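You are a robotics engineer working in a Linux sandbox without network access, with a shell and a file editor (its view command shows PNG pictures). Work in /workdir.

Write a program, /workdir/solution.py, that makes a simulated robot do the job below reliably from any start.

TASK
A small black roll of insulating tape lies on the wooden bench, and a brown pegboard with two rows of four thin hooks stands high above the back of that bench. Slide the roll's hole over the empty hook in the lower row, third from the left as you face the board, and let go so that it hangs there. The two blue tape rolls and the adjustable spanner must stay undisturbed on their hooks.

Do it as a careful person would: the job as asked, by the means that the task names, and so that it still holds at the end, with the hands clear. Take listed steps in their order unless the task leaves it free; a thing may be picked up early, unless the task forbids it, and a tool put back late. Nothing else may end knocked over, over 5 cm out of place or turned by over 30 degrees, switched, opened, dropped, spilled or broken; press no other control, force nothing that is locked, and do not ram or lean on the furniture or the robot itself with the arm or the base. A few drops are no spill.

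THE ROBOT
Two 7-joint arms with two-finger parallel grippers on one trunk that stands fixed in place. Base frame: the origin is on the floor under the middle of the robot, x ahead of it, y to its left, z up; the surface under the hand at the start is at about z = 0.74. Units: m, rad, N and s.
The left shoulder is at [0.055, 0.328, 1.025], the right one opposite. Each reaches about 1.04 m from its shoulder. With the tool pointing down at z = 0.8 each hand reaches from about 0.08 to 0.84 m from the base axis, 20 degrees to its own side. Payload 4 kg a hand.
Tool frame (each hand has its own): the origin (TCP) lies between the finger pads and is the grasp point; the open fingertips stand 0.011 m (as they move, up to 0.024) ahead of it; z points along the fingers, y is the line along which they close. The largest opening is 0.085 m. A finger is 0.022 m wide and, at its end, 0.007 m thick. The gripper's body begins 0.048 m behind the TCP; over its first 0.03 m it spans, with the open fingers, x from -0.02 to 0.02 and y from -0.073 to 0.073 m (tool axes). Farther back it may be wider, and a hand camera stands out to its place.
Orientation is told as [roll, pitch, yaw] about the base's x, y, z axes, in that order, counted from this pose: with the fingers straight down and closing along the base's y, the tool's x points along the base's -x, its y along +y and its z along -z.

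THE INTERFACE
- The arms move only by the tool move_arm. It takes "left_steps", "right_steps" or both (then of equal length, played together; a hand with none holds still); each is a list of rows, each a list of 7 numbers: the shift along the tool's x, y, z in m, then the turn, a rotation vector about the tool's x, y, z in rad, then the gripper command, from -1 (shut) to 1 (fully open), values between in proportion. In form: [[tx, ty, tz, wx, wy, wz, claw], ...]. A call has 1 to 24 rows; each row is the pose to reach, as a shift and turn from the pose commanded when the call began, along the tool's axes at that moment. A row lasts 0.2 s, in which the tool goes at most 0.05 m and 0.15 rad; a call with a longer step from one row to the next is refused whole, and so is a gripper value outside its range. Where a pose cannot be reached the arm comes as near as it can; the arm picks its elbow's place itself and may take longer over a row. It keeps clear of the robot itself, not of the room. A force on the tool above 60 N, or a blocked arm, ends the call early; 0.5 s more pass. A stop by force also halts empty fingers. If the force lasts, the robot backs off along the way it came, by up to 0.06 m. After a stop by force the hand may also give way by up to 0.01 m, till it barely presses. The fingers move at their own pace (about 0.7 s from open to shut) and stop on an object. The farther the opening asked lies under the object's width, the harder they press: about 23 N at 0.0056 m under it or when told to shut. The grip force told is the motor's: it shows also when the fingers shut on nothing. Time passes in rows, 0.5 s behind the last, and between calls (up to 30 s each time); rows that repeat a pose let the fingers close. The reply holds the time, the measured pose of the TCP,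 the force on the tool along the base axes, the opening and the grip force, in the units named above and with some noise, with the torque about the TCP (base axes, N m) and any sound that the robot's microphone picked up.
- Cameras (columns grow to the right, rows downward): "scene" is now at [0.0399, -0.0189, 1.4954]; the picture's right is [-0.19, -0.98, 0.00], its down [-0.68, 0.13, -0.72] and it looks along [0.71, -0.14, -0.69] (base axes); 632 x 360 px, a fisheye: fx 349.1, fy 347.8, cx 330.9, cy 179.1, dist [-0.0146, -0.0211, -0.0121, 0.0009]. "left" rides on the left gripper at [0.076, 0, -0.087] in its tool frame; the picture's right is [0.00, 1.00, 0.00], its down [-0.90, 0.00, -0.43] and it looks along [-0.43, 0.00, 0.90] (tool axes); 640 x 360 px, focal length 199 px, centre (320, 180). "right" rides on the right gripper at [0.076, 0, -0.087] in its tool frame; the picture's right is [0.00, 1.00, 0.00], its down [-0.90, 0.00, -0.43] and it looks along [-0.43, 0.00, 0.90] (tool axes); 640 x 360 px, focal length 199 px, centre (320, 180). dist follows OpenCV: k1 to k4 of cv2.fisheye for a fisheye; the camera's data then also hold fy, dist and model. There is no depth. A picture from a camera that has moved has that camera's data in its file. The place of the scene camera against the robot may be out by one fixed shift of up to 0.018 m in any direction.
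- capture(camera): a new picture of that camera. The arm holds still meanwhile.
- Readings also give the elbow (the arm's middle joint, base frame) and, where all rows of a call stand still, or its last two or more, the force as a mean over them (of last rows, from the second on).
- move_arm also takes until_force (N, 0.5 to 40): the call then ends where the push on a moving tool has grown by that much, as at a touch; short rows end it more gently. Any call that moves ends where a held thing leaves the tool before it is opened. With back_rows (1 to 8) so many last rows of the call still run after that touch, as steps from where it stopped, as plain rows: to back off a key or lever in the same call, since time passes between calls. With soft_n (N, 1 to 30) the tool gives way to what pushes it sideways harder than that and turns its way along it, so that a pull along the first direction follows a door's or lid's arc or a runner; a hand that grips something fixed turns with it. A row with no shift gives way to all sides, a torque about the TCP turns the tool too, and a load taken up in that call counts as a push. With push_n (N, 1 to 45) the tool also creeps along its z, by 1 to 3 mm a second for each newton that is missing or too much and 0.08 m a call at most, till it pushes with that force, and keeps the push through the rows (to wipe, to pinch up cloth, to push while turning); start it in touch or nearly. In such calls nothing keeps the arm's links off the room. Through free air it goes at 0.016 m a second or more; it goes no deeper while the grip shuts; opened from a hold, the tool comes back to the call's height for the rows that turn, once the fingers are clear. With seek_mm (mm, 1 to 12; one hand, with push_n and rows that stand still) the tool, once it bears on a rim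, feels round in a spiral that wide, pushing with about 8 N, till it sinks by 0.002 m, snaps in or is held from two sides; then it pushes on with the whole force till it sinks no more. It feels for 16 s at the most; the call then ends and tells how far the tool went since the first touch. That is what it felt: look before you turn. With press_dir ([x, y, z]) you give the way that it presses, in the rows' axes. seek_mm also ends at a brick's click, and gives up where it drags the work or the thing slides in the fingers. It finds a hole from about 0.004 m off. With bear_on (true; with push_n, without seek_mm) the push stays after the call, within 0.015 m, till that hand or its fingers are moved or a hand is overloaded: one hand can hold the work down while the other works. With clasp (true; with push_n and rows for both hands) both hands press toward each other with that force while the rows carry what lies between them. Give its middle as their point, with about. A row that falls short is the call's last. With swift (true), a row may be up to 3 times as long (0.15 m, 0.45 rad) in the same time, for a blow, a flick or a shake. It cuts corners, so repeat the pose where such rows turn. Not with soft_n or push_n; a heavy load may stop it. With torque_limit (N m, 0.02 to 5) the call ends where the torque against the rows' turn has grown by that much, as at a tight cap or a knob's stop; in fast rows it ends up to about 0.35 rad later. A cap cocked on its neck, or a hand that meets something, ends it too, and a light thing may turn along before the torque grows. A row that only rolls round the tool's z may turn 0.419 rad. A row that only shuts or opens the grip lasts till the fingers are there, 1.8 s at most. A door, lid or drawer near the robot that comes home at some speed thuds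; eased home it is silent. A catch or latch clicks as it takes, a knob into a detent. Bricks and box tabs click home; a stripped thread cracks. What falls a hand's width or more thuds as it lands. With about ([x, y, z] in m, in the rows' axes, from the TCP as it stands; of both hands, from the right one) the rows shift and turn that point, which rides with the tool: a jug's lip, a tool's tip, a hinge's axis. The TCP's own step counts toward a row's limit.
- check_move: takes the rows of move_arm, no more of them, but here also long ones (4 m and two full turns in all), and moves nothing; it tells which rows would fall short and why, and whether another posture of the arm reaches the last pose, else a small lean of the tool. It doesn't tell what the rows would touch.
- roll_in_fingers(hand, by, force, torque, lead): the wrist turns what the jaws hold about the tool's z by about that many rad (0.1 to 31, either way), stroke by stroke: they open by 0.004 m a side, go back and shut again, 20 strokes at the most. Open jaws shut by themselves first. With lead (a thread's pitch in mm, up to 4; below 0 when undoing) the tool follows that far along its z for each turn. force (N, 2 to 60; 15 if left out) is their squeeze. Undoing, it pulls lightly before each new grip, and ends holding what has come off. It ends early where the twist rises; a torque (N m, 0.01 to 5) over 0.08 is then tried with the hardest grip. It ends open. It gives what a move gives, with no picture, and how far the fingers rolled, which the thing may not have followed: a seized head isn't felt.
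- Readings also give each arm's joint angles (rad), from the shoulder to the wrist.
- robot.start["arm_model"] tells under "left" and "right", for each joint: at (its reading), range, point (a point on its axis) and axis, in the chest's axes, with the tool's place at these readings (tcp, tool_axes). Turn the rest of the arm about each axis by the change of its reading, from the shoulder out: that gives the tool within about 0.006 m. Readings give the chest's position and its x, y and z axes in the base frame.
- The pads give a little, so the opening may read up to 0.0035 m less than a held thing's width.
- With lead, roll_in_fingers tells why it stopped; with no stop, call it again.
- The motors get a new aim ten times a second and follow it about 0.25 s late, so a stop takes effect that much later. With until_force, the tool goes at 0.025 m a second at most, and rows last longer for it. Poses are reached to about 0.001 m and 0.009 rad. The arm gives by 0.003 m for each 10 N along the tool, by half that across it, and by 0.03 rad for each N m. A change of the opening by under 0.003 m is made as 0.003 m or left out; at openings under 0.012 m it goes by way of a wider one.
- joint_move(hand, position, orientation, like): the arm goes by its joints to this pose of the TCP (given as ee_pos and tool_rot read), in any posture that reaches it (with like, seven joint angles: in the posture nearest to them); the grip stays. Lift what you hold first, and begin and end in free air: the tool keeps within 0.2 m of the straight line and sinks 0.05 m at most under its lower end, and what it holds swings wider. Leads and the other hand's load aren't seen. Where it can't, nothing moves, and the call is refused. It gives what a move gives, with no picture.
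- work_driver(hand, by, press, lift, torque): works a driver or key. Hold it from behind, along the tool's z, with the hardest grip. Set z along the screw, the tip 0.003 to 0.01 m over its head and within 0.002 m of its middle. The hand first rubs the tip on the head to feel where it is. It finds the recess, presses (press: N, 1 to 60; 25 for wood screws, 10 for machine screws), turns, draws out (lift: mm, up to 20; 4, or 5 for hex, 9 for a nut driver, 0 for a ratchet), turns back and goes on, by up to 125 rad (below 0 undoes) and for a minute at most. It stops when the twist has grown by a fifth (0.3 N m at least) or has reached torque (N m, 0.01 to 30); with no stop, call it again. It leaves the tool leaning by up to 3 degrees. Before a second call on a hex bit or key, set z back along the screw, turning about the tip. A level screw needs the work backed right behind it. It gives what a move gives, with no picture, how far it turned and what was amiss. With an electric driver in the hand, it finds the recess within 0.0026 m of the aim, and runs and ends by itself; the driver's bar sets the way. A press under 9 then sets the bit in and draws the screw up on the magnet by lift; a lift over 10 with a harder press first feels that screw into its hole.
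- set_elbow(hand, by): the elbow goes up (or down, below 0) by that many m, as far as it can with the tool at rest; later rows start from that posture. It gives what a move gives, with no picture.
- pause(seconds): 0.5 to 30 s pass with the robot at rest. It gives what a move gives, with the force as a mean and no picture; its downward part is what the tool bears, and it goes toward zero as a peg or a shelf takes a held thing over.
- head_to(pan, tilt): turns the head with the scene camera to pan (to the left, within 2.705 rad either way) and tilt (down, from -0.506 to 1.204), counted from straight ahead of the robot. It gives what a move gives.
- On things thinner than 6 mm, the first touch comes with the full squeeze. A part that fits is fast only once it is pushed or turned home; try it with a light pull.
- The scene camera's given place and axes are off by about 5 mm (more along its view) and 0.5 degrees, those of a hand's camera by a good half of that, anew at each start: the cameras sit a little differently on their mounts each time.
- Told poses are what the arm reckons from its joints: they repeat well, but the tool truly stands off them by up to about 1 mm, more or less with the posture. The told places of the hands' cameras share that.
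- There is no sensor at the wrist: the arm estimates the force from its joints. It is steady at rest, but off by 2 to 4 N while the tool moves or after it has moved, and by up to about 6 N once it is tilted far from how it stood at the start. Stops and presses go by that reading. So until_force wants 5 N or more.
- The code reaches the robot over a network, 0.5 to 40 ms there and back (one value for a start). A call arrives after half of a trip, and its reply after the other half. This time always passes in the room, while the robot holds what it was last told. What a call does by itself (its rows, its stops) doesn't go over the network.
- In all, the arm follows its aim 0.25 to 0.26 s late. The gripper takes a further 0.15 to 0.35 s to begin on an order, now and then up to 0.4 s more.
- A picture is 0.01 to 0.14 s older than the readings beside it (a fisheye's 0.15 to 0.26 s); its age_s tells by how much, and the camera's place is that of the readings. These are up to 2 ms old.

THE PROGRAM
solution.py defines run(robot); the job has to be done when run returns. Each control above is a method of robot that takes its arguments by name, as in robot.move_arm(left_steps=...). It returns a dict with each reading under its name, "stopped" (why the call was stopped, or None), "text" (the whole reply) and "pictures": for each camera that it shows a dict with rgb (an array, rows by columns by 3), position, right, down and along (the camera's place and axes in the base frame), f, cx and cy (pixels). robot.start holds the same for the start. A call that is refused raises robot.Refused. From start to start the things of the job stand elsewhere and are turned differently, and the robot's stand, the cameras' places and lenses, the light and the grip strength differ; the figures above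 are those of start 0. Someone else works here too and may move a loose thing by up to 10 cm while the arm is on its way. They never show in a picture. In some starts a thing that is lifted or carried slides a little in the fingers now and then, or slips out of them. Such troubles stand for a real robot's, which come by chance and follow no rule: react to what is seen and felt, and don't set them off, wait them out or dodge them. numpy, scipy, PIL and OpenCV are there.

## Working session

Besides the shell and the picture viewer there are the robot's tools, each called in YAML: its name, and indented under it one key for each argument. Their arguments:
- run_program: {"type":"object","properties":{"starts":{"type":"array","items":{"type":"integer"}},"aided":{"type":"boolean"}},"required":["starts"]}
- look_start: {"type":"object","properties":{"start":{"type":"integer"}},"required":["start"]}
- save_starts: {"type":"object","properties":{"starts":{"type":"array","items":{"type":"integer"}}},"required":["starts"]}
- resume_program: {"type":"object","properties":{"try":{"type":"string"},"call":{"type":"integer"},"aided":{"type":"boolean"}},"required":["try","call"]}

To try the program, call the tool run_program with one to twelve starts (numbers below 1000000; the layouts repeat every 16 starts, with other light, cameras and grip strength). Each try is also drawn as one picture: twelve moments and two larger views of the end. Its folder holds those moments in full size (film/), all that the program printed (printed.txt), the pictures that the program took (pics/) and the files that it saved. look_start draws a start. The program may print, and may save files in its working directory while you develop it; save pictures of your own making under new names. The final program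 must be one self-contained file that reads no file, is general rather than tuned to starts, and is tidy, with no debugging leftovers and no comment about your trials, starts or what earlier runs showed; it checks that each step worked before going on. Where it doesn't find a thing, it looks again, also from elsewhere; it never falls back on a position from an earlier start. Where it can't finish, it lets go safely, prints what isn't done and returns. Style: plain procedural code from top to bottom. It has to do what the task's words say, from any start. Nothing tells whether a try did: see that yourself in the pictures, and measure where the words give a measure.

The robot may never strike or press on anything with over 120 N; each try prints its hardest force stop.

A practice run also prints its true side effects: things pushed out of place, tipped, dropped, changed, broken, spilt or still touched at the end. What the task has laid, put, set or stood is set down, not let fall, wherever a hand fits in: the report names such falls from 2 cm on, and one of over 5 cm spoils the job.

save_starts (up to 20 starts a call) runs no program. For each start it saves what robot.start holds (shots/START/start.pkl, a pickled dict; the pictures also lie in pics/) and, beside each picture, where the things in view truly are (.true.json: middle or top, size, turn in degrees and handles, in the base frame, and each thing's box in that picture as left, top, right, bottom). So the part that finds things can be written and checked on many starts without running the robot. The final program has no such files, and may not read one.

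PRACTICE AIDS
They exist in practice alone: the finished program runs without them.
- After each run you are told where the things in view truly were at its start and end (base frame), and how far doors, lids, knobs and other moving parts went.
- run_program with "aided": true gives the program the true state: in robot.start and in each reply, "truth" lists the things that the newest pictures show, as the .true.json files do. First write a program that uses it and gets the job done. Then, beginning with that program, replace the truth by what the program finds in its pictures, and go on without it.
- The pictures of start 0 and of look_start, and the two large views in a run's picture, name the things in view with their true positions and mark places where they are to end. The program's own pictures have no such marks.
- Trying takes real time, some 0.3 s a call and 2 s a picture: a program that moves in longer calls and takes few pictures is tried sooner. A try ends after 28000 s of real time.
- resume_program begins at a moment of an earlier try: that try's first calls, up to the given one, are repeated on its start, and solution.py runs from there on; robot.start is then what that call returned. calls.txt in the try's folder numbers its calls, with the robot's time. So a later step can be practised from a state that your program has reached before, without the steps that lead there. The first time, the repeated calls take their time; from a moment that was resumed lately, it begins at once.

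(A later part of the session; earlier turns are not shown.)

```bash
cd /workdir; cat dev/main.py
```

```text
"""Pick the black tape roll off the bench and hang it on the lower row's third pegboard hook.

The roll is gripped across its outside by a leaning hand: held so, it faces the board when the
arm is stretched out to the hook, and the hand camera looks through its hole. Units: m, rad, N.
"""
from types import SimpleNamespace

import cv2
import numpy as np
from scipy.optimize import least_squares
from scipy.spatial.transform import Rotation

AHEAD, LEFT, UP = np.eye(3)
BENCH_Z = 0.74
ROLL_R, CORE_R, HOLE_R, ROLL_W = 0.031, 0.020, 0.017, 0.019
BLUE_R = 0.056

# The hook's wire, from the bend under its tip, with x toward the board.
WIRE_R = 0.0024
HOOK_TIP = np.array([-0.0085, 0, 0.0185])
HOOK_ROOT = np.array([0.045, 0, -0.002])
HOOK_STUB = np.array([0.0455, 0, 0.0185])
# Way of the roll's middle in the same axes: before the tip, over it, along the shank, at rest.
WAY_ON = np.array([[-0.05, 0, 0.013], [-0.027, 0, 0.013], [-0.012, 0, 0.009], [0.003, 0, 0.0085], [0.02, 0, -0.005]])
AT_REST = np.array([0.02, 0, WIRE_R - HOLE_R - 0.001])

SHOULDER = {"left": np.array([0.055, 0.328, 1.025]), "right": np.array([0.055, -0.328, 1.025])}
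TOOL_DOWN = np.diag([-1.0, 1.0, -1.0])
CAMERA_IN_TOOL = np.array([0.076, 0, -0.087])
HAND_LENGTH, WRIST_REACH = 0.31, 0.72
ELBOW_UP = [0.3, 0.2, 0, 1.8, 0, 0.7, 0]
LEAN = np.radians(25)
SEAT = np.array([-0.0005, 0, 0.0168])  # the gripped roll's middle in the tool frame
OPEN, AROUND_ROLL, SHUT = 1.0, 0.85, -1.0


class Unfinished(Exception):
    """The job cannot go on; the text says why."""


# ---------------------------------------------------------------- geometry

def unit(v):
    return np.asarray(v, float) / np.linalg.norm(v)


def heading(v):
    return np.arctan2(v[1], v[0])


def angle_between(a, b):
    return np.arccos(np.clip(unit(a) @ unit(b), -1, 1))


def plane_axes(normal):
    a = unit(np.cross(normal, LEFT if abs(normal[1]) < 0.8 else AHEAD))
    return a, np.cross(normal, a)


def plane_grid(centre, a, b, half, step):
    s = np.arange(-round(half / step), round(half / step) + 1) * step
    return centre + s[None, :, None] * a + s[:, None, None] * b


def box_grid(half, steps):
    lines = [np.arange(-round(h / s), round(h / s) + 1) * s for h, s in zip(half, steps)]
    return np.stack(np.meshgrid(*lines), -1).reshape(-1, 3)


def leaning(axis, toward, lean=LEAN):
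    """Tool axes whose fingers lean off the given axis, toward a direction, camera side first."""
    y = unit(np.cross(axis, toward))
    z = np.cos(lean) * axis + np.sin(lean) * np.cross(y, axis)
    return np.column_stack([np.cross(y, z), y, z])


# ---------------------------------------------------------------- pictures

def project(pic, points):
    d = points - pic["position"]
    x, y, z = d @ pic["right"], d @ pic["down"], d @ pic["along"]
    if pic.get("model") == "fisheye":
        r = np.maximum(np.hypot(x, y), 1e-9)
        t = np.arctan2(r, z)
        scale = np.where(t < 1.2, t * np.polyval([*pic["dist"][::-1], 1], t * t), 10) / r
    else:
        scale = 1 / np.maximum(z, 1e-3)
    return np.stack([pic["cx"] - 0.5 + pic["f"] * x * scale,
                     pic["cy"] - 0.5 + pic.get("fy", pic["f"]) * y * scale], -1)


def rays(pic, pixels):
    x = (pixels[:, 0] + 0.5 - pic["cx"]) / pic["f"]
    y = (pixels[:, 1] + 0.5 - pic["cy"]) / pic.get("fy", pic["f"])
    if pic.get("model") == "fisheye":
        r = t = np.maximum(np.hypot(x, y), 1e-9)
        for _ in range(8):
            t = r / np.polyval([*pic["dist"][::-1], 1], t * t)
        x, y = x * np.tan(t) / r, y * np.tan(t) / r
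    d = np.outer(x, pic["right"]) + np.outer(y, pic["down"]) + pic["along"]
    return d / np.linalg.norm(d, axis=1, keepdims=True)


def sample(pic, points, image=None):
    """The picture's values (or those of an image made from it) at a table of points in space."""
    image = pic["rgb"] if image is None else image
    return cv2.remap(image.astype(np.float32), project(pic, points).astype(np.float32), None, cv2.INTER_LINEAR)


def find_blue_rolls(pic):
    """Middles of the blue rings, lowest first; their size gives the distance."""
    red, green, blue = np.moveaxis(pic["rgb"].astype(float), -1, 0)
    mask = ((blue > 1.45 * red + 8) & (blue > 1.15 * green)).astype(np.uint8)
    _, labels, stats, _ = cv2.connectedComponentsWithStats(mask)
    found = []
    for label in np.flatnonzero(stats[:, cv2.CC_STAT_AREA] > 200)[1:]:
        pixels = np.argwhere(labels == label)[:, ::-1].astype(np.int32)
        outline = rays(pic, cv2.convexHull(pixels)[:, 0])
        middle = unit(np.linalg.lstsq(outline, np.ones(len(outline)), rcond=None)[0])
        outer = np.arccos(np.clip(outline @ middle, -1, 1))
        inner = np.percentile(np.arccos(np.clip(rays(pic, pixels) @ middle, -1, 1)), 2)
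        if outer.std() < 0.06 * outer.mean() and inner > 0.5 * outer.mean():
            found.append(pic["position"] + middle * BLUE_R / np.tan(outer.mean() + 0.3 / pic["f"]))
    return sorted(found, key=lambda p: p[2])


def find_hook_roughly(pic):
    """The hung things mark the board's columns, the lower blue roll the height of its lower row."""
    rolls = find_blue_rolls(pic)
    if len(rolls) != 2:
        return None
    middle, step = np.mean(rolls, 0), 0.003
    grid = plane_grid(middle + 0.02 * AHEAD, -LEFT, -UP, 0.7, step)
    red, green, blue = np.moveaxis(cv2.GaussianBlur(sample(pic, grid), (0, 0), 0.8), -1, 0)
    tint, hue = (red - blue) / (red + blue + 10), (green - blue) / np.maximum(red - blue, 1)
    between = np.linalg.norm(grid - middle, axis=-1) < 0.15
    brown = (tint > 0.72 * np.median(tint[between])) & (abs(hue - np.median(hue[between])) < 0.25)
    brown = cv2.morphologyEx(brown.astype(np.uint8), cv2.MORPH_OPEN, np.ones((3, 3), np.uint8))
    labels = cv2.connectedComponents(brown, connectivity=4)[1]
    board = labels == np.bincount(labels[between & (brown > 0)], minlength=1).argmax()
    left, width = np.flatnonzero(board.sum(0) * step > 0.1)[0], (board.sum(0) * step > 0.1).sum()
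    contours, tree = cv2.findContours(board.astype(np.uint8), cv2.RETR_CCOMP, cv2.CHAIN_APPROX_SIMPLE)
    for contour, links in zip(contours, tree[0]):
        u, _, w, h = cv2.boundingRect(contour)
        in_third_quarter = 0.5 < (u + w / 2 - left) / width < 0.75
        if links[3] >= 0 and h * step > 0.05 and in_third_quarter:
            return np.array([middle[0] - 0.025, grid[0, u + w // 2, 1], rolls[0][2] + 0.032])
    return None


def wire_map(pic, near):
    """High along thin grey lines on the brown board, about zero on its holes and shadows."""
    rgb = pic["rgb"].astype(np.float32)
    board = cv2.medianBlur(np.ascontiguousarray(pic["rgb"]), 31).astype(np.float32) + 1
    grey = np.clip(4 * (rgb[..., 2] - rgb[..., 0] * board[..., 2] / board[..., 0]) / board[..., 0], 0, 1)
    wire = WIRE_R * pic["f"] / np.linalg.norm(near - pic["position"])
    return cv2.GaussianBlur(grey, (0, 0), 0.5 * wire) - cv2.GaussianBlur(grey, (0, 0), 2 * wire)


def fit_hook(pics, guess, half, yaws):
    """Bend and axes of the bare hook that best fits all the pictures, or None."""
    wire = np.concatenate([np.linspace(0.95 * HOOK_TIP, np.zeros(3), 7),
                           np.linspace(0.15 * HOOK_ROOT, 0.85 * HOOK_ROOT, 5),
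                           HOOK_ROOT + np.outer(np.linspace(0.1, 0.95, 6), HOOK_STUB - HOOK_ROOT)])
    maps = [wire_map(pic, guess) for pic in pics]
    fits = []
    for yaw in yaws:
        axes, bend = Rotation.from_rotvec(yaw * UP).as_matrix(), guess
        for offsets in (box_grid(half, [0.005, 0.0025, 0.0025]), box_grid([0.004, 0.003, 0.003], [0.001, 0.0005, 0.0005])):
            points = (bend + offsets)[:, None] + wire @ axes.T
            scores = np.array([sample(pic, points, image).mean(1) for pic, image in zip(pics, maps)])
            best = scores.mean(0).argmax()
            bend = bend + offsets[best]
        fits.append((scores[:, best], bend, axes))
    scores, bend, axes = max(fits, key=lambda fit: fit[0].mean())
    return SimpleNamespace(bend=bend, axes=axes) if scores.mean() > 0.2 and scores.min() > 0.12 else None


def find_camera_shift(pics, arm):
    """The hand camera's mounting error, from where the fingertips show against the board."""
    warm = [pic["rgb"][..., 0].astype(np.float32) - pic["rgb"][..., 2] for pic in pics]
    board = np.clip(np.max([w / max(np.median(w[140:220, 220:420]), 1) for w in warm], 0), 0.25, 0.9)
    board = cv2.GaussianBlur(board, (0, 0), 1.2)
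    gap, points, signs = opening(arm) / 2, [], []
    for side in (-1, 1):
        for out in (-1, 1):
            points += [[0.009 + 0.001 * out, side * (gap + y), 0.011] for y in (0.002, 0.003, 0.004, 0.005)]
            points += [[x, side * (gap - 0.001 * out), 0.011] for x in (-0.008, -0.004, 0, 0.004)]
            signs += [out] * 8
    tcp, axes = pose(arm)
    shifts = box_grid([0.015] * 3, [0.001] * 3)
    score = sample(pics[-1], tcp + (np.array(points) - shifts[:, None]) @ axes.T, board) @ signs / len(signs)
    if score.max() < 0.12:
        return np.zeros(3)
    weight = np.clip(score - 0.9 * score.max(), 0, None)
    return weight @ shifts / weight.sum()


def find_ring(pic, centre, axis, half, step=0.002):
    """Middle of a black ring with a light core in a square of the given plane, or None."""
    n = round(0.04 / step)
    grid = plane_grid(centre, *plane_axes(axis), half + 0.04, step)
    light = np.log(sample(pic, grid)[..., :2].sum(-1) + 30)
    v, u = np.mgrid[-n:n + 1, -n:n + 1] * step
    radius, sector = np.hypot(u, v), np.floor(np.arctan2(v, u) / (np.pi / 4)) % 8
    bands = []
    for inner, outer in ((HOLE_R - 0.0005, CORE_R), (CORE_R + 0.0025, ROLL_R - 0.002), (ROLL_R + 0.003, 0.04)):
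        masks = [((radius > inner) & (radius < outer) & (sector == k)).astype(np.float32) for k in range(8)]
        bands.append(np.array([cv2.filter2D(light, -1, mask / mask.sum())[n:-n, n:-n] for mask in masks]))
    core, tape, around = bands
    score = np.minimum(np.sort(core - tape, 0)[1], np.sort(around - tape, 0)[4]) - tape.std(0)
    best = np.unravel_index(score.argmax(), score.shape)
    return grid[n:-n, n:-n][best] if score[best] > 0.12 else None


def ring_edges(pic, light, face, axis, radius, sign, reach):
    """Points on one edge of the black face; sign is +1 where it gets lighter outward."""
    a, b = plane_axes(axis)
    turn = np.linspace(0, 2 * np.pi, 72, endpoint=False)
    spokes = np.outer(np.cos(turn), a) + np.outer(np.sin(turn), b)
    radii = radius + np.linspace(-reach, reach, 41)
    profile = sample(pic, face + spokes[:, None] * radii[:, None], light)
    slope = sign * np.gradient(profile, axis=1)
    rise = sign * (profile[:, -1] - profile[:, 0]) / (profile[:, -1] + profile[:, 0] + 20)
    clear = (abs(slope.argmax(1) - 20) < 19) & (slope.max(1) > 0.3 * np.median(slope.max(1))) & (rise > 0.08)
    if sign > 0:
        clear &= spokes @ (pic["position"] - face) < ROLL_R  # elsewhere the roll's wall shows behind the edge
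    weight = np.clip(slope - 0.6 * slope.max(1, keepdims=True), 0, None) + 1e-9
    return (face + spokes * (weight @ radii / weight.sum(1))[:, None])[clear]


def measure_roll(pic, middle, axis, half):
    """The roll's middle and axis (pointing away from the camera) near the expected ones, or None."""
    face = find_ring(pic, middle - axis * ROLL_W / 2, axis, half)
    if face is None:
        return None
    light = cv2.GaussianBlur(pic["rgb"][..., :2].astype(np.float32).mean(2), (0, 0), 0.6)
    across, eye = np.array(plane_axes(axis)), pic["position"]
    x = np.r_[face, 0, 0, 0]  # the near face's middle, its tilt, and how far blur narrows the black

    def misfit(x, sight, radii, signs):
        normal = unit(axis + x[3:5] @ across)
        hits = eye + sight * ((x[:3] - eye) @ normal / (sight @ normal))[:, None]
        return np.r_[1000 * (np.linalg.norm(hits - x[:3], axis=1) - radii + signs * x[5]), x[3:5], 1000 * x[5]]

    for reach in (0.005, 0.003, 0.002):
        normal = unit(axis + x[3:5] @ across)
        inner = ring_edges(pic, light, x[:3], normal, CORE_R, -1, reach)
        outer = ring_edges(pic, light, x[:3], normal, ROLL_R, 1, reach)
        if len(inner) < 30:
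            return None
        signs = np.repeat([-1, 1], [len(inner), len(outer)])
        edges = (np.concatenate([inner, outer]) - eye, np.where(signs > 0, ROLL_R, CORE_R), signs)
        fit = least_squares(misfit, x, args=edges, loss="soft_l1", f_scale=0.2, max_nfev=15,
                            x_scale=[0.001, 0.001, 0.001, 0.05, 0.05, 0.001])
        x = fit.x
    if (abs(fit.fun[:-3]) < 0.6).sum() < 55:
        return None
    normal = unit(axis + x[3:5] @ across)
    return SimpleNamespace(middle=x[:3] + normal * ROLL_W / 2, axis=normal)


def tip_shows_in_front(pic, roll, hook):
    """Whether the hook's tip covers the roll's black face, as it does once it is through the hole."""
    a, b = plane_axes(roll.axis)
    turn = np.linspace(0, 2 * np.pi, 36)[:, None, None]
    face = roll.middle - roll.axis * ROLL_W / 2
    black = np.median(sample(pic, face + (CORE_R + ROLL_R) / 2 * (np.cos(turn) * a + np.sin(turn) * b)).mean(-1))
    tip = np.linspace(0.1, 1, 19)[:, None, None] * HOOK_TIP + np.linspace(-0.004, 0.004, 9)[:, None] * LEFT
    tip = hook.bend + tip @ hook.axes.T
    sight = tip - pic["position"]
    behind = pic["position"] + sight * ((face - pic["position"]) @ roll.axis / (sight @ roll.axis))[..., None]
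    on_black = abs(np.linalg.norm(behind - face, axis=-1) - (CORE_R + ROLL_R) / 2) < 0.003
    light = sample(pic, tip).mean(-1)[on_black]
    return len(light) > 8 and np.percentile(light, 80) > 1.3 * black + 8


def choose_grasp(pic, roll, shoulder):
    """Tool axes for the grasp that keep the fingers farthest from whatever is not bare wood."""
    grid = plane_grid(roll.middle, AHEAD, LEFT, 0.1, 0.002)
    offset = grid - roll.middle
    outside = np.linalg.norm(offset, axis=-1) > ROLL_R + 0.006
    colour = np.log(cv2.GaussianBlur(sample(pic, grid), (0, 0), 0.7) + 8)
    colour -= np.median(colour[outside & (colour[..., 0] > colour[..., 1])], 0)
    light = colour.mean(-1)
    edge = np.hypot(*np.gradient(light))
    clutter = outside & ((np.linalg.norm(colour - light[..., None], axis=-1) > 0.2) | (light < -0.8) | (edge > 0.09))
    options = []
    for turn in np.radians(np.arange(-90, 91, 7.5)):
        yaw = heading(roll.middle - shoulder) + turn
        toward = np.array([np.cos(yaw), np.sin(yaw), 0])
        axes = leaning(roll.axis, toward)
        if np.linalg.norm(roll.middle - axes @ (SEAT + [0, 0, HAND_LENGTH]) - shoulder) > WRIST_REACH:
            continue
        along, side = offset[clutter] @ toward, abs(offset[clutter] @ axes[:, 1])
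        from_finger = np.hypot(np.maximum(abs(along + 0.005) - 0.017, 0), np.maximum(abs(side - 0.041) - 0.008, 0))
        under_hand = (along < -0.02) & (side < 0.07)
        cost = np.exp(-from_finger / 0.006).sum() + 0.003 * under_hand.sum() + 3 * turn ** 2 + 200 * abs(axes[2, 1])
        options.append((cost, axes))
    return min(options, key=lambda option: option[0])[1] if options else None


# ---------------------------------------------------------------- the arm

def pose(arm):
    turn = Rotation.from_euler("xyz", arm.reading[arm.hand + "_tool_rot"]).as_matrix()
    return np.array(arm.reading[arm.hand + "_ee_pos"]), turn @ TOOL_DOWN


def opening(arm):
    return arm.reading[arm.hand + "_opening"]


def holds_roll(arm):
    return arm.grip == SHUT and abs(opening(arm) - 2 * ROLL_R) < 0.008


def look(arm):
    pic = arm.robot.capture(camera=arm.hand)["pictures"][arm.hand]
    return dict(pic, position=pic["position"] + pose(arm)[1] @ arm.camera_shift)


def look_with_head(robot, pan, tilt):
    robot.head_to(pan=pan, tilt=tilt)
    return robot.capture(camera="scene")["pictures"]["scene"]


def set_grip(arm, grip):
    arm.grip = grip
    arm.reading = arm.robot.move_arm(**{arm.hand + "_steps": [[0, 0, 0, 0, 0, 0, grip]]})


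def travel(arm, target, axes, step=0.04, until_force=None, settle=0):
    """Move the tool along a straight line; True if it got there without a stop."""
    guard = {"until_force": until_force} if until_force else {}
    for _ in range(4):
        tcp, now = pose(arm)
        move = np.r_[now.T @ (target - tcp), Rotation.from_matrix(now.T @ axes).as_rotvec()]
        n = int(max(np.linalg.norm(move[:3]) / step, np.linalg.norm(move[3:]) / 0.14)) + 1
        rows = [[*(move * min(i / n, 1)).tolist(), arm.grip] for i in range(1, n + settle + 1)]
        arm.reading = arm.robot.move_arm(**{arm.hand + "_steps": rows[:24]}, **guard)
        if arm.reading["stopped"] or n <= 24:
            break
    tcp, now = pose(arm)
    off = np.linalg.norm(target - tcp) > 0.007 or Rotation.from_matrix(now.T @ axes).magnitude() > 0.06
    return not (arm.reading["stopped"] or off)


def shift(arm, by, **how):
    tcp, axes = pose(arm)
    return travel(arm, tcp + by, axes, **how)


def joint_move(arm, target, axes):
    """Take the pose with the elbow up and the wrist unflipped, far from all joint limits."""
    orientation = Rotation.from_matrix(axes @ TOOL_DOWN).as_euler("xyz").tolist()
    try:
        arm.reading = arm.robot.joint_move(hand=arm.hand, position=target.tolist(), orientation=orientation, like=ELBOW_UP)
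    except arm.robot.Refused:
        return False
    return not arm.reading["stopped"]


def well_postured(arm):
    joints = arm.reading[arm.hand + "_joint angles"]
    return max(abs(joints[2]), abs(joints[4])) < 1.4


def go_low(arm):
    """To the way point over the front of the bench, hand down; from the board by way of the high one."""
    if pose(arm)[1][2, 2] > -0.2:
        travel(arm, *arm.high)
    if well_postured(arm) and travel(arm, *arm.low) and well_postured(arm):
        return True
    return joint_move(arm, *arm.low)


def go_high(arm):
    """From the low way point to the one in front of the board; the line stays clear of the bench's tools."""
    return travel(arm, *arm.high) and well_postured(arm) or joint_move(arm, *arm.high)


def make_arm(robot, hook_guess, roll):
    """The hook lies near the end of the reach, so its distance weighs most in choosing the hand."""
    hand = min(SHOULDER, key=lambda h: np.linalg.norm(hook_guess - SHOULDER[h]) + 0.06 * np.linalg.norm(roll - SHOULDER[h]))
    shoulder = SHOULDER[hand]
    outward = unit(hook_guess - shoulder)
    level = unit(outward * [1, 1, 0])
    return SimpleNamespace(robot=robot, hand=hand, shoulder=shoulder, outward=outward, reading=robot.start, grip=OPEN,
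                           camera_shift=np.zeros(3), picked_at=None,
                           low=(shoulder + 0.45 * level + 0.04 * UP, leaning(-UP, level)),
                           high=(shoulder + 0.66 * level + 0.3 * UP, leaning(outward, UP, 0)))


# ---------------------------------------------------------------- the steps

def locate_board(robot):
    for pan, tilt in ((0, 0.15), (0.15, 0.05), (-0.15, 0.25), (0.4, 0.15), (-0.4, 0.15)):
        guess = find_hook_roughly(look_with_head(robot, pan, tilt))
        if guess is not None:
            return guess
    raise Unfinished("the pegboard's third column was not found")


def locate_roll(robot, cameras):
    """Rough middle of the roll on the bench: by the given hand cameras, then by the head from several sides."""
    for view in (*cameras, (0, 0.9), (-0.5, 0.85), (0.5, 0.85), (0, 0.6), (0, 1.15)):
        pic = robot.capture(camera=view)["pictures"][view] if view in cameras else look_with_head(robot, *view)
        face = find_ring(pic, np.array([0.6, 0, BENCH_Z + ROLL_W]), UP, 0.65)
        if face is not None:
            return face - ROLL_W / 2 * UP
    return None


def view_hook(arm, place, distance, offsets):
    """Pictures of the place from several sides, with the hand turned as it will be for hanging."""
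    axes = leaning(AHEAD, arm.outward)
    pics = []
    for side, below in offsets:
        eye = place - distance * AHEAD + side * axes[:, 1] + below * np.cross(AHEAD, axes[:, 1])
        if not travel(arm, eye - axes @ CAMERA_IN_TOOL, axes, settle=2):
            raise Unfinished("the hand could not get to a view of the hook")
        pics.append(look(arm))
    return pics


def measure_hook(arm, guess):
    """Find the bare hook from a safe distance, then measure it from near."""
    for side, below in ((0.11, 0.03), (0.08, 0.0), (0.12, 0.07)):
        pics = view_hook(arm, guess, 0.24, ((side, below), (0, below + 0.04), (-side, below)))
        if arm.grip == OPEN and not arm.camera_shift.any():
            arm.camera_shift = find_camera_shift(pics, arm)
            pics = [dict(pic, position=pic["position"] + pose(arm)[1] @ arm.camera_shift) for pic in pics]
        hook = fit_hook(pics, guess, [0.055, 0.045, 0.035], [0])
        if hook:
            pics = view_hook(arm, hook.bend, 0.175, ((-0.08, below), (0, below + 0.05), (0.08, below)))
            hook = fit_hook(pics, hook.bend, [0.01] * 3, np.radians(np.arange(-12, 13, 2)))
        if hook:
            return hook
    raise Unfinished("no empty hook was found third in the lower row")


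def see_roll_on_bench(arm, pic, middle, axis, half):
    roll = measure_roll(pic, middle, axis, half)
    if roll and abs(roll.middle[2] - BENCH_Z - ROLL_W / 2) < 0.007 and angle_between(roll.axis, -UP) < 0.17:
        sight = roll.middle - pic["position"]  # flat on the bench, whose height fixes the distance
        roll.middle, roll.axis = roll.middle + sight * (BENCH_Z + ROLL_W / 2 - roll.middle[2]) / sight[2], -UP
    return roll


def see_roll_in_hand(arm):
    """The picture and the held roll's place in it; the roll is None if it is gone."""
    pic, (tcp, axes) = look(arm), pose(arm)
    if not holds_roll(arm):
        return pic, None
    for lean in (LEAN, LEAN + 0.4, LEAN - 0.4):
        roll = measure_roll(pic, tcp + axes @ SEAT, axes @ [-np.sin(lean), 0, np.cos(lean)], 0.024)
        if roll:
            return pic, roll
    return pic, None


def pick_roll(arm, middle):
    """Grip and lift the roll. It may be moved meanwhile, so it is looked at again at every stage."""
    set_grip(arm, AROUND_ROLL)
    axes = leaning(-UP, middle - arm.shoulder)
    if not travel(arm, middle - 0.22 * axes[:, 2], axes, settle=1):
        return False
    pic = look(arm)
    roll = see_roll_on_bench(arm, pic, middle, -UP, 0.04)
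    axes = choose_grasp(pic, roll, arm.shoulder) if roll else None
    if axes is None:
        return False
    for back, up, step, guard in ((0.08, 0.04, 0.03, None), (0, 0.03, 0.005, 8), (0, 0, 0.004, 8)):
        target = roll.middle - axes @ (SEAT + [0, 0, back]) + up * UP
        arrived = travel(arm, target, axes, step, guard, settle=1)
        seen = see_roll_on_bench(arm, look(arm), roll.middle, roll.axis, 0.02) if arrived else None
        if not seen or np.linalg.norm((seen.middle - roll.middle)[:2]) > (0.012 if back else 0.006):
            return False
        roll = seen
    set_grip(arm, SHUT)
    arm.picked_at = pose(arm)
    if not holds_roll(arm):
        return False
    shift(arm, 0.1 * UP, step=0.025)
    _, held = see_roll_in_hand(arm)
    if not held:
        return False
    tcp, axes = pose(arm)
    return np.linalg.norm(held.middle - tcp - axes @ SEAT) < 0.012 and abs(angle_between(held.axis, axes[:, 2]) - LEAN) < 0.3


def leave_bench(arm):
    """Set down whatever the fingers hold where it was picked, and go back up with them open."""
    if arm.grip == SHUT and opening(arm) > 0.01:
        tcp, axes = arm.picked_at
        if np.linalg.norm(pose(arm)[0] - tcp) > 0.12:
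            go_low(arm)
            travel(arm, tcp + 0.1 * UP, axes)
        travel(arm, tcp - 0.002 * UP, axes, 0.004, until_force=6)
    set_grip(arm, AROUND_ROLL)
    height = pose(arm)[0][2] - BENCH_Z
    if height < 0.12:
        shift(arm, (0.13 - height) * UP, step=0.025)
    go_low(arm)


def place_roll(arm, roll, hook, place, **how):
    """Move the held roll's middle to a place given in the hook's axes, with its hole along the hook."""
    tcp, axes = pose(arm)
    seat, axis = axes.T @ (roll.middle - tcp), axes.T @ roll.axis
    lean = np.clip(np.arctan2(-axis[0], axis[2]), LEAN - 0.12, LEAN + 0.22)
    axes = leaning(hook.axes[:, 0], arm.outward, lean)
    return travel(arm, hook.bend + hook.axes @ place - axes @ seat, axes, **how)


def thread_roll(arm, hook):
    """Slide the roll on in short guarded moves, measuring before each how it sits in the fingers."""
    _, roll = see_roll_in_hand(arm)
    if not roll or not place_roll(arm, roll, hook, WAY_ON[0]):
        return False
    stage, touches = 1, 0
    while stage < len(WAY_ON) and touches < 3:
        _, roll = see_roll_in_hand(arm)
        if not roll:
            return False
        if place_roll(arm, roll, hook, WAY_ON[stage], step=0.003, until_force=7):
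            stage += 1
        else:
            touches += 1
    _, roll = see_roll_in_hand(arm)
    if roll and stage == len(WAY_ON):
        place_roll(arm, roll, hook, AT_REST - 0.001 * UP, step=0.0015, until_force=6)
        pic, roll = see_roll_in_hand(arm)
        if roll and rests_on_hook(pic, roll, hook):
            return True
    for place in WAY_ON[:stage][::-1]:
        _, roll = see_roll_in_hand(arm)
        if roll:
            place_roll(arm, roll, hook, place, step=0.003, until_force=10)
    return False


def rests_on_hook(pic, roll, hook):
    x, y, z = hook.axes.T @ (roll.middle - hook.bend)
    return 0 < x < HOOK_ROOT[0] and abs(y) < 0.008 and abs(z - AT_REST[2]) < 0.008 and tip_shows_in_front(pic, roll, hook)


def let_go(arm):
    set_grip(arm, OPEN)
    shift(arm, -0.07 * AHEAD, step=0.01)


def roll_hangs(arm, hook):
    """Look from two sides whether the roll hangs on the hook by itself."""
    middle = hook.bend + hook.axes @ AT_REST
    arm.reading = arm.robot.pause(seconds=1)
    for offset in ((0, -0.02), (0.03, 0)):
        pic = view_hook(arm, middle, 0.2, [offset])[0]
        roll = measure_roll(pic, middle, hook.axes[:, 0], 0.02)
        if roll and rests_on_hook(pic, roll, hook):
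            return True
    return False


def hang_roll(arm, hook):
    """Carry the roll up and hang it; True once it is seen hanging with the hand away."""
    if not (go_low(arm) and holds_roll(arm) and go_high(arm) and holds_roll(arm)):
        return False
    for retry in range(3):
        if retry:
            hook = measure_hook(arm, hook.bend)
        if thread_roll(arm, hook) or not holds_roll(arm):
            let_go(arm)
            return roll_hangs(arm, hook)
    return False


def run(robot):
    arm = None
    try:
        guess = locate_board(robot)
        roll = locate_roll(robot, ("right", "left"))
        if roll is None:
            raise Unfinished("the black roll was not found on the bench")
        arm = make_arm(robot, guess, roll)
        if not (joint_move(arm, *arm.low) and go_high(arm)):
            raise Unfinished("the arm could not get to the board")
        hook = measure_hook(arm, guess)
        go_low(arm)
        for _ in range(8):
            roll = locate_roll(robot, (arm.hand,))
            if roll is None:
                raise Unfinished("the black roll is no longer to be seen on the bench")
            if pick_roll(arm, roll) and hang_roll(arm, hook):
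                travel(arm, *arm.high)
                print("Done: the roll hangs on the third hook of the lower row.")
                return
            leave_bench(arm)
        raise Unfinished("every attempt to pick and hang it failed")
    except (Unfinished, robot.Refused) as reason:
        if arm and arm.grip == SHUT:
            leave_bench(arm)
        print(f"Not done: the roll does not hang on its hook; {reason}.")
```

```bash
cd /workdir; cat dev/wrap.py; ls runs; cat runs/010_start0/log.txt | head -200
```

```text
# ======== development logging (not part of the final program) ========
import functools as _ft, time as _t
np.set_printoptions(precision=4, suppress=True, linewidth=200)
def _log(*a):
    with open("log.txt", "a") as f: print(*a, file=f)
def _s(v):
    if isinstance(v, SimpleNamespace): return {k: _s(x) for k, x in vars(v).items()}
    if isinstance(v, tuple): return [_s(x) for x in v if not isinstance(x, dict)]
    if isinstance(v, np.ndarray) and v.ndim == 2: return "z" + str(v[:, 2].round(3)) + " x" + str(v[:, 0].round(3))
    return str(v)
def _wrap(name):
    f = globals()[name]
    @_ft.wraps(f)
    def g(*a, **k):
        t = _t.process_time(); r = f(*a, **k); t = _t.process_time() - t
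        extra = ""
        if name in ("travel", "joint_move", "set_grip"):
            arm = a[0]; R = arm.reading; h = arm.hand
            extra = f"t={R['time_s']} p={pose(arm)[0]} " + (f"err={((pose(arm)[0]-a[1])*1000).round(1)} " if name != "set_grip" else "") + f"q={np.round(R[h+'_joint angles'],2)} F={R[h+'_wrist_force']} o={R[h+'_opening']} {str(R['stopped'])[:90]} " + " ".join(l for l in R['text'].split('\n') if 'sound' in l or 'hear' in l)
        if name == "see_roll_in_hand" and r[1]:
            tcp, ax = pose(a[0]); extra = f"seat={(ax.T@(r[1].middle-tcp)*1000).round(1)} axis={(ax.T@r[1].axis).round(3)}"
        _log(name, _s(r), extra, f"cpu={t:.2f}" if t > 0.3 else "")
        return r
    globals()[name] = g
for _n in "travel joint_move set_grip find_hook_roughly fit_hook find_camera_shift locate_roll see_roll_on_bench see_roll_in_hand choose_grasp pick_roll thread_roll tip_shows_in_front rests_on_hook roll_hangs leave_bench".split():
    _wrap(_n)
002_start1
003_start3
004_start3
005_start0
006_start0
007_start1
007_start2
008_start12
008_start19
008_start26
008_start29
008_start4
008_start6
008_start8
008_start9
010_start0
010_start2
010_start8
find_hook_roughly [ 0.9357 -0.0163  1.4311]  
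locate_roll [ 0.472  -0.07    0.7495]  cpu=0.62
joint_move True t=10.2 p=[ 0.4792 -0.1781  1.0649] err=[-0.  -0.2 -0.1] q=[ 0.26  0.04 -0.1   1.85  0.01  0.81 -0.02] F=[-0.5, -0.2, -0.1] o=0.0851 None  
travel True t=13.2 p=[ 0.6762 -0.1077  1.3255] err=[-1.   0.1  0.5] q=[ 0.22  0.36 -0.17  1.98 -0.01 -1.18  0.08] F=[-2.1, -3.7, 1.4] o=0.0851 None  
travel True t=15.3 p=[ 0.8078 -0.1409  1.4482] err=[ 1.1  0.5 -0.6] q=[ 0.26  0.42  0.04  1.35  0.11 -0.55  0.56] F=[-1.1, -1.7, 0.5] o=0.0851 None  
travel True t=16.9 p=[ 0.8072 -0.0788  1.3496] err=[ 0.5 -0.3 -0.5] q=[ 0.41  0.54  0.09  1.5  -0.09 -0.81  0.74] F=[-1.6, -1.9, 1.3] o=0.0851 None  
travel True t=18.4 p=[0.8075 0.0328 1.315 ] err=[ 0.8 -0.4  0.2] q=[ 0.61  0.68  0.12  1.36 -0.34 -0.83  0.96] F=[-2.7, -2.2, 2.0] o=0.0851 None  
find_camera_shift [-0.0003  0.      0.0007]  
fit_hook {'bend': '[ 0.9487 -0.0158  1.4236]', 'axes': 'z[0. 0. 1.] x[1. 0. 0.]'}  
travel True t=20.2 p=[0.8839 0.0093 1.3248] err=[-0.8 -0.6 -0.8] q=[ 0.5   0.8   0.12  1.08 -0.27 -0.65  0.88] F=[-2.2, -2.0, 3.2] o=0.0851 None  
travel True t=21.7 p=[ 0.8852 -0.0832  1.3355] err=[0.5 0.8 0.8] q=[ 0.33  0.72  0.07  1.22 -0.02 -0.71  0.67] F=[-2.1, -2.8, 1.9] o=0.0851 None  
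travel True t=23.2 p=[ 0.8845 -0.1181  1.4225] err=[-0.2 -1.  -0.5] q=[ 0.26  0.63  0.04  1.08  0.09 -0.49  0.58] F=[0.1, -2.0, 0.9] o=0.0851 None  
fit_hook {'bend': '[ 0.9497 -0.0153  1.4241]', 'axes': 'z[0. 0. 1.] x[1. 0. 0.]'}  
travel True t=25.2 p=[ 0.6771 -0.1077  1.3255] err=[-0.1  0.1  0.5] q=[ 0.18  0.36 -0.22  1.98 -0.01 -1.17  0.09] F=[-0.6, -1.3, 1.2] o=0.0851 None  
travel True t=28.1 p=[ 0.4797 -0.1769  1.065 ] err=[0.5 1.  0. ] q=[ 0.18  0.04 -0.18  1.85  0.02  0.8  -0.02] F=[0.1, -1.0, 0.8] o=0.0851 None  
locate_roll [ 0.466  -0.072   0.7495]  cpu=0.62
set_grip None t=29.9 p=[ 0.4798 -0.177   1.0648] q=[ 0.18  0.04 -0.18  1.85  0.02  0.8  -0.02] F=[0.0, -1.2, 0.4] o=0.0792 None  
travel True t=31.4 p=[ 0.3867 -0.1207  0.9482] err=[-0.4  0.5 -0.7] q=[ 0.3   0.08 -0.28  2.25  0.08  0.38 -0.09] F=[-0.4, -0.3, 0.2] o=0.0792 None  
see_roll_on_bench {'middle': '[ 0.4674 -0.0716  0.7495]', 'axis': '[-0. -0. -1.]'}  
choose_grasp z[ 0.289  0.308 -0.906] x[0.62  0.661 0.423]  
travel True t=33.0 p=[ 0.4398 -0.1015  0.8777] err=[ 0.  -0.4  0.3] q=[ 0.1   0.39 -0.42  2.18  0.05  0.2   0.31] F=[-1.0, -0.6, -0.5] o=0.0792 None  
see_roll_on_bench {'middle': '[ 0.4678 -0.0721  0.7495]', 'axis': '[-0. -0. -1.]'}  
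travel True t=37.4 p=[ 0.4639 -0.0768  0.7951] err=[0.6 0.1 0.2] q=[ 0.27  0.63 -0.25  2.17  0.09 -0.05  0.28] F=[-0.9, -1.3, 1.8] o=0.0792 None  
see_roll_on_bench None  
pick_roll False  
set_grip None t=38.1 p=[ 0.4638 -0.0767  0.7952] q=[ 0.27  0.63 -0.25  2.17  0.09 -0.05  0.28] F=[-0.9, -1.4, 1.8] o=0.0792 None  
travel True t=39.2 p=[ 0.4625 -0.0769  0.8702] err=[-1.3 -0.2  0.2] q=[ 0.2   0.45 -0.35  2.11  0.06  0.19  0.27] F=[-2.5, -0.5, -1.2] o=0.0792 None  
travel True t=41.6 p=[ 0.4801 -0.178   1.0644] err=[ 0.9 -0.1 -0.6] q=[ 0.12  0.05 -0.23  1.85  0.01  0.8  -0.01] F=[-1.0, 1.2, -0.2] o=0.0792 None  
leave_bench None  
locate_roll [ 0.392  -0.014   0.7495]  cpu=0.85
set_grip None t=43.4 p=[ 0.4801 -0.177   1.0641] q=[ 0.12  0.05 -0.23  1.85  0.01  0.8  -0.02] F=[-0.9, 1.1, -0.4] o=0.0792 None  
travel True t=45.4 p=[ 0.3237 -0.0781  0.9487] err=[-0.3 -0.7 -0.2] q=[ 0.32  0.03 -0.44  2.3   0.05  0.38 -0.06] F=[-0.2, 0.1, 0.0] o=0.0792 None  
see_roll_on_bench {'middle': '[ 0.3943 -0.0152  0.7495]', 'axis': '[-0. -0. -1.]'}  
choose_grasp z[ 0.374  0.196 -0.906] x[0.803 0.421 0.423]  
travel True t=47.4 p=[ 0.3588 -0.0343  0.8773] err=[ 0.3 -0.4 -0.1] q=[ 1.05  0.32  0.18  2.27  0.66  0.19 -1.04] F=[0.2, -1.1, -0.5] o=0.0792 None  
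see_roll_on_bench {'middle': '[ 0.394  -0.0146  0.7495]', 'axis': '[-0. -0. -1.]'}  
travel True t=52.5 p=[ 0.3884 -0.0178  0.7954] err=[ 0.3 -0.1  0.5] q=[ 1.19  0.61  0.43  2.26  0.68 -0.13 -1.08] F=[-0.8, -0.9, 1.0] o=0.0792 None  
see_roll_on_bench {'middle': '[ 0.3944 -0.0145  0.7495]', 'axis': '[-0. -0. -1.]'}  
travel True t=54.9 p=[ 0.388  -0.0182  0.7645] err=[-0.6 -0.6 -0.4] q=[ 1.21  0.72  0.48  2.26  0.63 -0.23 -1.06] F=[-0.8, -0.5, 0.6] o=0.0792 None  
see_roll_on_bench {'middle': '[ 0.3944 -0.0143  0.7495]', 'axis': '[-0. -0. -1.]'}  
set_grip None t=56.7 p=[ 0.388  -0.0181  0.7647] q=[ 1.21  0.72  0.48  2.26  0.63 -0.23 -1.06] F=[-0.9, -0.5, 0.6] o=0.0611 None  
travel True t=58.2 p=[ 0.388  -0.0183  0.8652] err=[ 0.  -0.2  0.5] q=[ 0.93  0.4   0.09  2.19  0.65  0.19 -0.99] F=[0.8, 0.5, -0.4] o=0.0611 None  
see_roll_in_hand [{'middle': '[ 0.3945 -0.0141  0.8513]', 'axis': '[-0.0014 -0.002  -1.    ]'}] seat=[ 1.1 -0.7 15.9] axis=[-0.422  0.002  0.907] 
pick_roll True  
travel False t=59.9 p=[ 0.4565 -0.139   1.0157] err=[-22.7  38.9 -49.3] q=[ 0.26  0.09 -0.24  1.97  0.11  0.65 -0.19] F=[-0.1, 0.9, 0.2] o=0.0135 stopped in row 6 (right hand): the held thing left the tool; the commanded pose is now the heard: thud 
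joint_move True t=61.1 p=[ 0.479  -0.1776  1.065 ] err=[-0.2  0.3  0. ] q=[ 0.17  0.05 -0.19  1.85  0.02  0.81 -0.02] F=[-0.9, 0.9, -0.9] o=0.0 None  
set_grip None t=62.6 p=[ 0.4791 -0.1775  1.0654] q=[ 0.17  0.05 -0.19  1.85  0.02  0.82 -0.03] F=[-0.9, 1.0, 0.7] o=0.0789 None  
travel True t=63.3 p=[ 0.479  -0.1779  1.0647] err=[-0.2 -0.  -0.3] q=[ 0.16  0.04 -0.19  1.85  0.01  0.81 -0.01] F=[-0.8, 1.3, 0.6] o=0.0789 None  
leave_bench None  
locate_roll [ 0.338  -0.018   0.7495]  cpu=1.51
set_grip None t=67.0 p=[ 0.4791 -0.178   1.0647] q=[ 0.16  0.04 -0.19  1.85  0.01  0.81 -0.01] F=[-0.7, 1.4, 0.6] o=0.0789 None  
travel True t=69.1 p=[ 0.2752 -0.0867  0.9482] err=[-0.1 -0.  -0.7] q=[ 0.38 -0.08 -0.44  2.4  -0.1   0.38  0.1 ] F=[-0.2, -0.4, 0.0] o=0.0789 None  
see_roll_on_bench {'middle': '[ 0.3387 -0.0194  0.7495]', 'axis': '[-0. -0. -1.]'}  
choose_grasp z[ 0.037  0.421 -0.906] x[0.08  0.903 0.423]  
travel True t=71.5 p=[ 0.3349 -0.0604  0.8765] err=[-0.2 -0.7 -0.9] q=[ 0.07  0.38 -0.53  2.25 -0.48  0.34  1.38] F=[-0.6, -0.8, -2.3] o=0.0789 None  
see_roll_on_bench {'middle': '[ 0.3397 -0.0199  0.7495]', 'axis': '[-0. -0. -1.]'}  
travel True t=75.8 p=[ 0.3395 -0.026   0.7957] err=[0.4 0.6 0.8] q=[ 0.16  0.67 -0.56  2.26 -0.48  0.01  1.39] F=[-0.2, -2.3, -0.9] o=0.0789 None  
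see_roll_on_bench {'middle': '[ 0.3393 -0.0195  0.7495]', 'axis': '[-0. -0. -1.]'}  
travel True t=78.2 p=[ 0.3392 -0.0258  0.7651] err=[0.4 0.3 0.2] q=[ 0.15  0.78 -0.58  2.27 -0.44 -0.09  1.4 ] F=[-0.2, -0.6, 0.4] o=0.0789 None  
see_roll_on_bench {'middle': '[ 0.3396 -0.0193  0.7495]', 'axis': '[-0. -0. -1.]'}  
set_grip None t=80.0 p=[ 0.3392 -0.0258  0.7653] q=[ 0.15  0.77 -0.58  2.27 -0.44 -0.09  1.4 ] F=[-0.1, -0.8, 0.6] o=0.0617 None  
travel True t=81.3 p=[ 0.3383 -0.0261  0.866 ] err=[-0.9 -0.3  0.7] q=[ 0.21  0.43 -0.46  2.21 -0.52  0.3   1.36] F=[-0.7, -0.7, -2.0] o=0.0611 None  
see_roll_in_hand [{'middle': '[ 0.3391 -0.0193  0.8449]', 'axis': '[-0.0777  0.0002 -0.997 ]'}] seat=[-2.8  0.2 22. ] axis=[-0.429 -0.077  0.9  ] 
pick_roll True  
travel True t=83.8 p=[ 0.4796 -0.1774  1.065 ] err=[0.4 0.5 0. ] q=[ 0.34  0.04 -0.01  1.85  0.01  0.81 -0.02] F=[1.0, -0.1, -0.6] o=0.0607 None  
travel True t=86.9 p=[ 0.6767 -0.1078  1.3241] err=[-0.5 -0.  -0.9] q=[ 0.18  0.37 -0.22  1.98 -0.01 -1.18  0.1 ] F=[-2.3, -4.1, 1.2] o=0.0607 None  
see_roll_in_hand [{'middle': '[ 0.6984 -0.0989  1.3323]', 'axis': '[ 0.92    0.3909 -0.0278]'}] seat=[-1.9 -1.2 24.7] axis=[-0.425 -0.064  0.903] 
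travel True t=89.0 p=[ 0.8768 -0.0202  1.431 ] err=[0.3 1.4 0.1] q=[ 0.45  0.7   0.12  0.94 -0.27 -0.42  0.9 ] F=[-0.3, -0.9, 1.3] o=0.0601 None  
see_roll_in_hand [{'middle': '[ 0.8995 -0.0158  1.4359]', 'axis': '[ 0.9982 -0.0346 -0.0495]'}] seat=[-3.7 -0.5 23.3] axis=[-0.477 -0.001  0.879] 
travel True t=91.1 p=[ 0.9003 -0.0217  1.4313] err=[-0.2 -1.2  0.2] q=[ 0.37  0.78  0.02  0.83 -0.07 -0.42  0.78] F=[-1.2, -0.7, 0.9] o=0.0601 None  
see_roll_in_hand [{'middle': '[ 0.9226 -0.0166  1.4371]', 'axis': '[ 1.      0.009  -0.0016]'}] seat=[-3.9 -0.4 23.2] axis=[-0.478 -0.003  0.879] 
travel True t=92.9 p=[ 0.9155 -0.0199  1.4266] err=[ 0.1  0.3 -0.7] q=[ 0.37  0.83  0.04  0.75 -0.09 -0.39  0.79] F=[-0.4, -3.2, 1.1] o=0.0601 None  
see_roll_in_hand [{'middle': '[ 0.9379 -0.0149  1.4324]', 'axis': '[ 1.     -0.0017 -0.0007]'}] seat=[-3.9 -0.4 23.3] axis=[-0.478 -0.001  0.878] 
travel True t=94.4 p=[ 0.9304 -0.0206  1.4267] err=[ 0.  -0.3 -0. ] q=[ 0.36  0.87  0.04  0.65 -0.08 -0.34  0.78] F=[-1.3, -3.5, 0.7] o=0.0601 None  
see_roll_in_hand [{'middle': '[ 0.9525 -0.0154  1.4326]', 'axis': '[ 1.     -0.0003 -0.0004]'}] seat=[-3.6 -0.5 23.2] axis=[-0.477  0.     0.879] 
travel True t=96.6 p=[ 0.9479 -0.0199  1.4141] err=[0.3 0.5 1. ] q=[ 0.35  0.94  0.03  0.55 -0.07 -0.31  0.76] F=[-0.3, -2.6, 1.0] o=0.0601 None  
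see_roll_in_hand [{'middle': '[ 0.9697 -0.0152  1.4199]', 'axis': '[1.     0.0005 0.0009]'}] seat=[-3.8 -0.2 22.7] axis=[-0.476 -0.001  0.88 ] 
travel True t=99.0 p=[ 0.9475 -0.02    1.403 ] err=[-0.4 -0.1  1.3] q=[ 0.35  0.94  0.03  0.59 -0.06 -0.35  0.76] F=[-1.7, -2.4, 3.4] o=0.0601 None  
see_roll_in_hand [{'middle': '[ 0.97   -0.0148  1.4095]', 'axis': '[ 1.     -0.0016 -0.0005]'}] seat=[-3.5 -0.2 23.8] axis=[-0.481 -0.001  0.877] 
tip_shows_in_front True  
rests_on_hook True  
thread_roll True  cpu=0.36
set_grip None t=100.1 p=[ 0.9477 -0.0199  1.401 ] q=[ 0.35  0.94  0.03  0.6  -0.06 -0.36  0.76] F=[-1.0, -2.4, 1.4] o=0.0851 None  
travel True t=102.2 p=[ 0.8778 -0.0198  1.4009] err=[ 0.1  0.1 -0.1] q=[ 0.4   0.73  0.04  1.02 -0.1  -0.57  0.8 ] F=[-0.6, -1.6, 2.4] o=0.0851 None  
travel True t=104.8 p=[ 0.8808 -0.0224  1.3991] err=[0.1 0.3 0.2] q=[ 0.44  0.71  0.09  1.01 -0.23 -0.5   0.88] F=[-0.2, -1.5, 2.3] o=0.0851 None  
tip_shows_in_front True  
rests_on_hook True  
roll_hangs True  
travel True t=106.6 p=[ 0.676  -0.1087  1.3264] err=[-1.2 -0.9  1.4] q=[ 0.15  0.36 -0.26  1.98 -0.   -1.16  0.1 ] F=[-2.3, -2.8, 2.0] o=0.0851 None  
```

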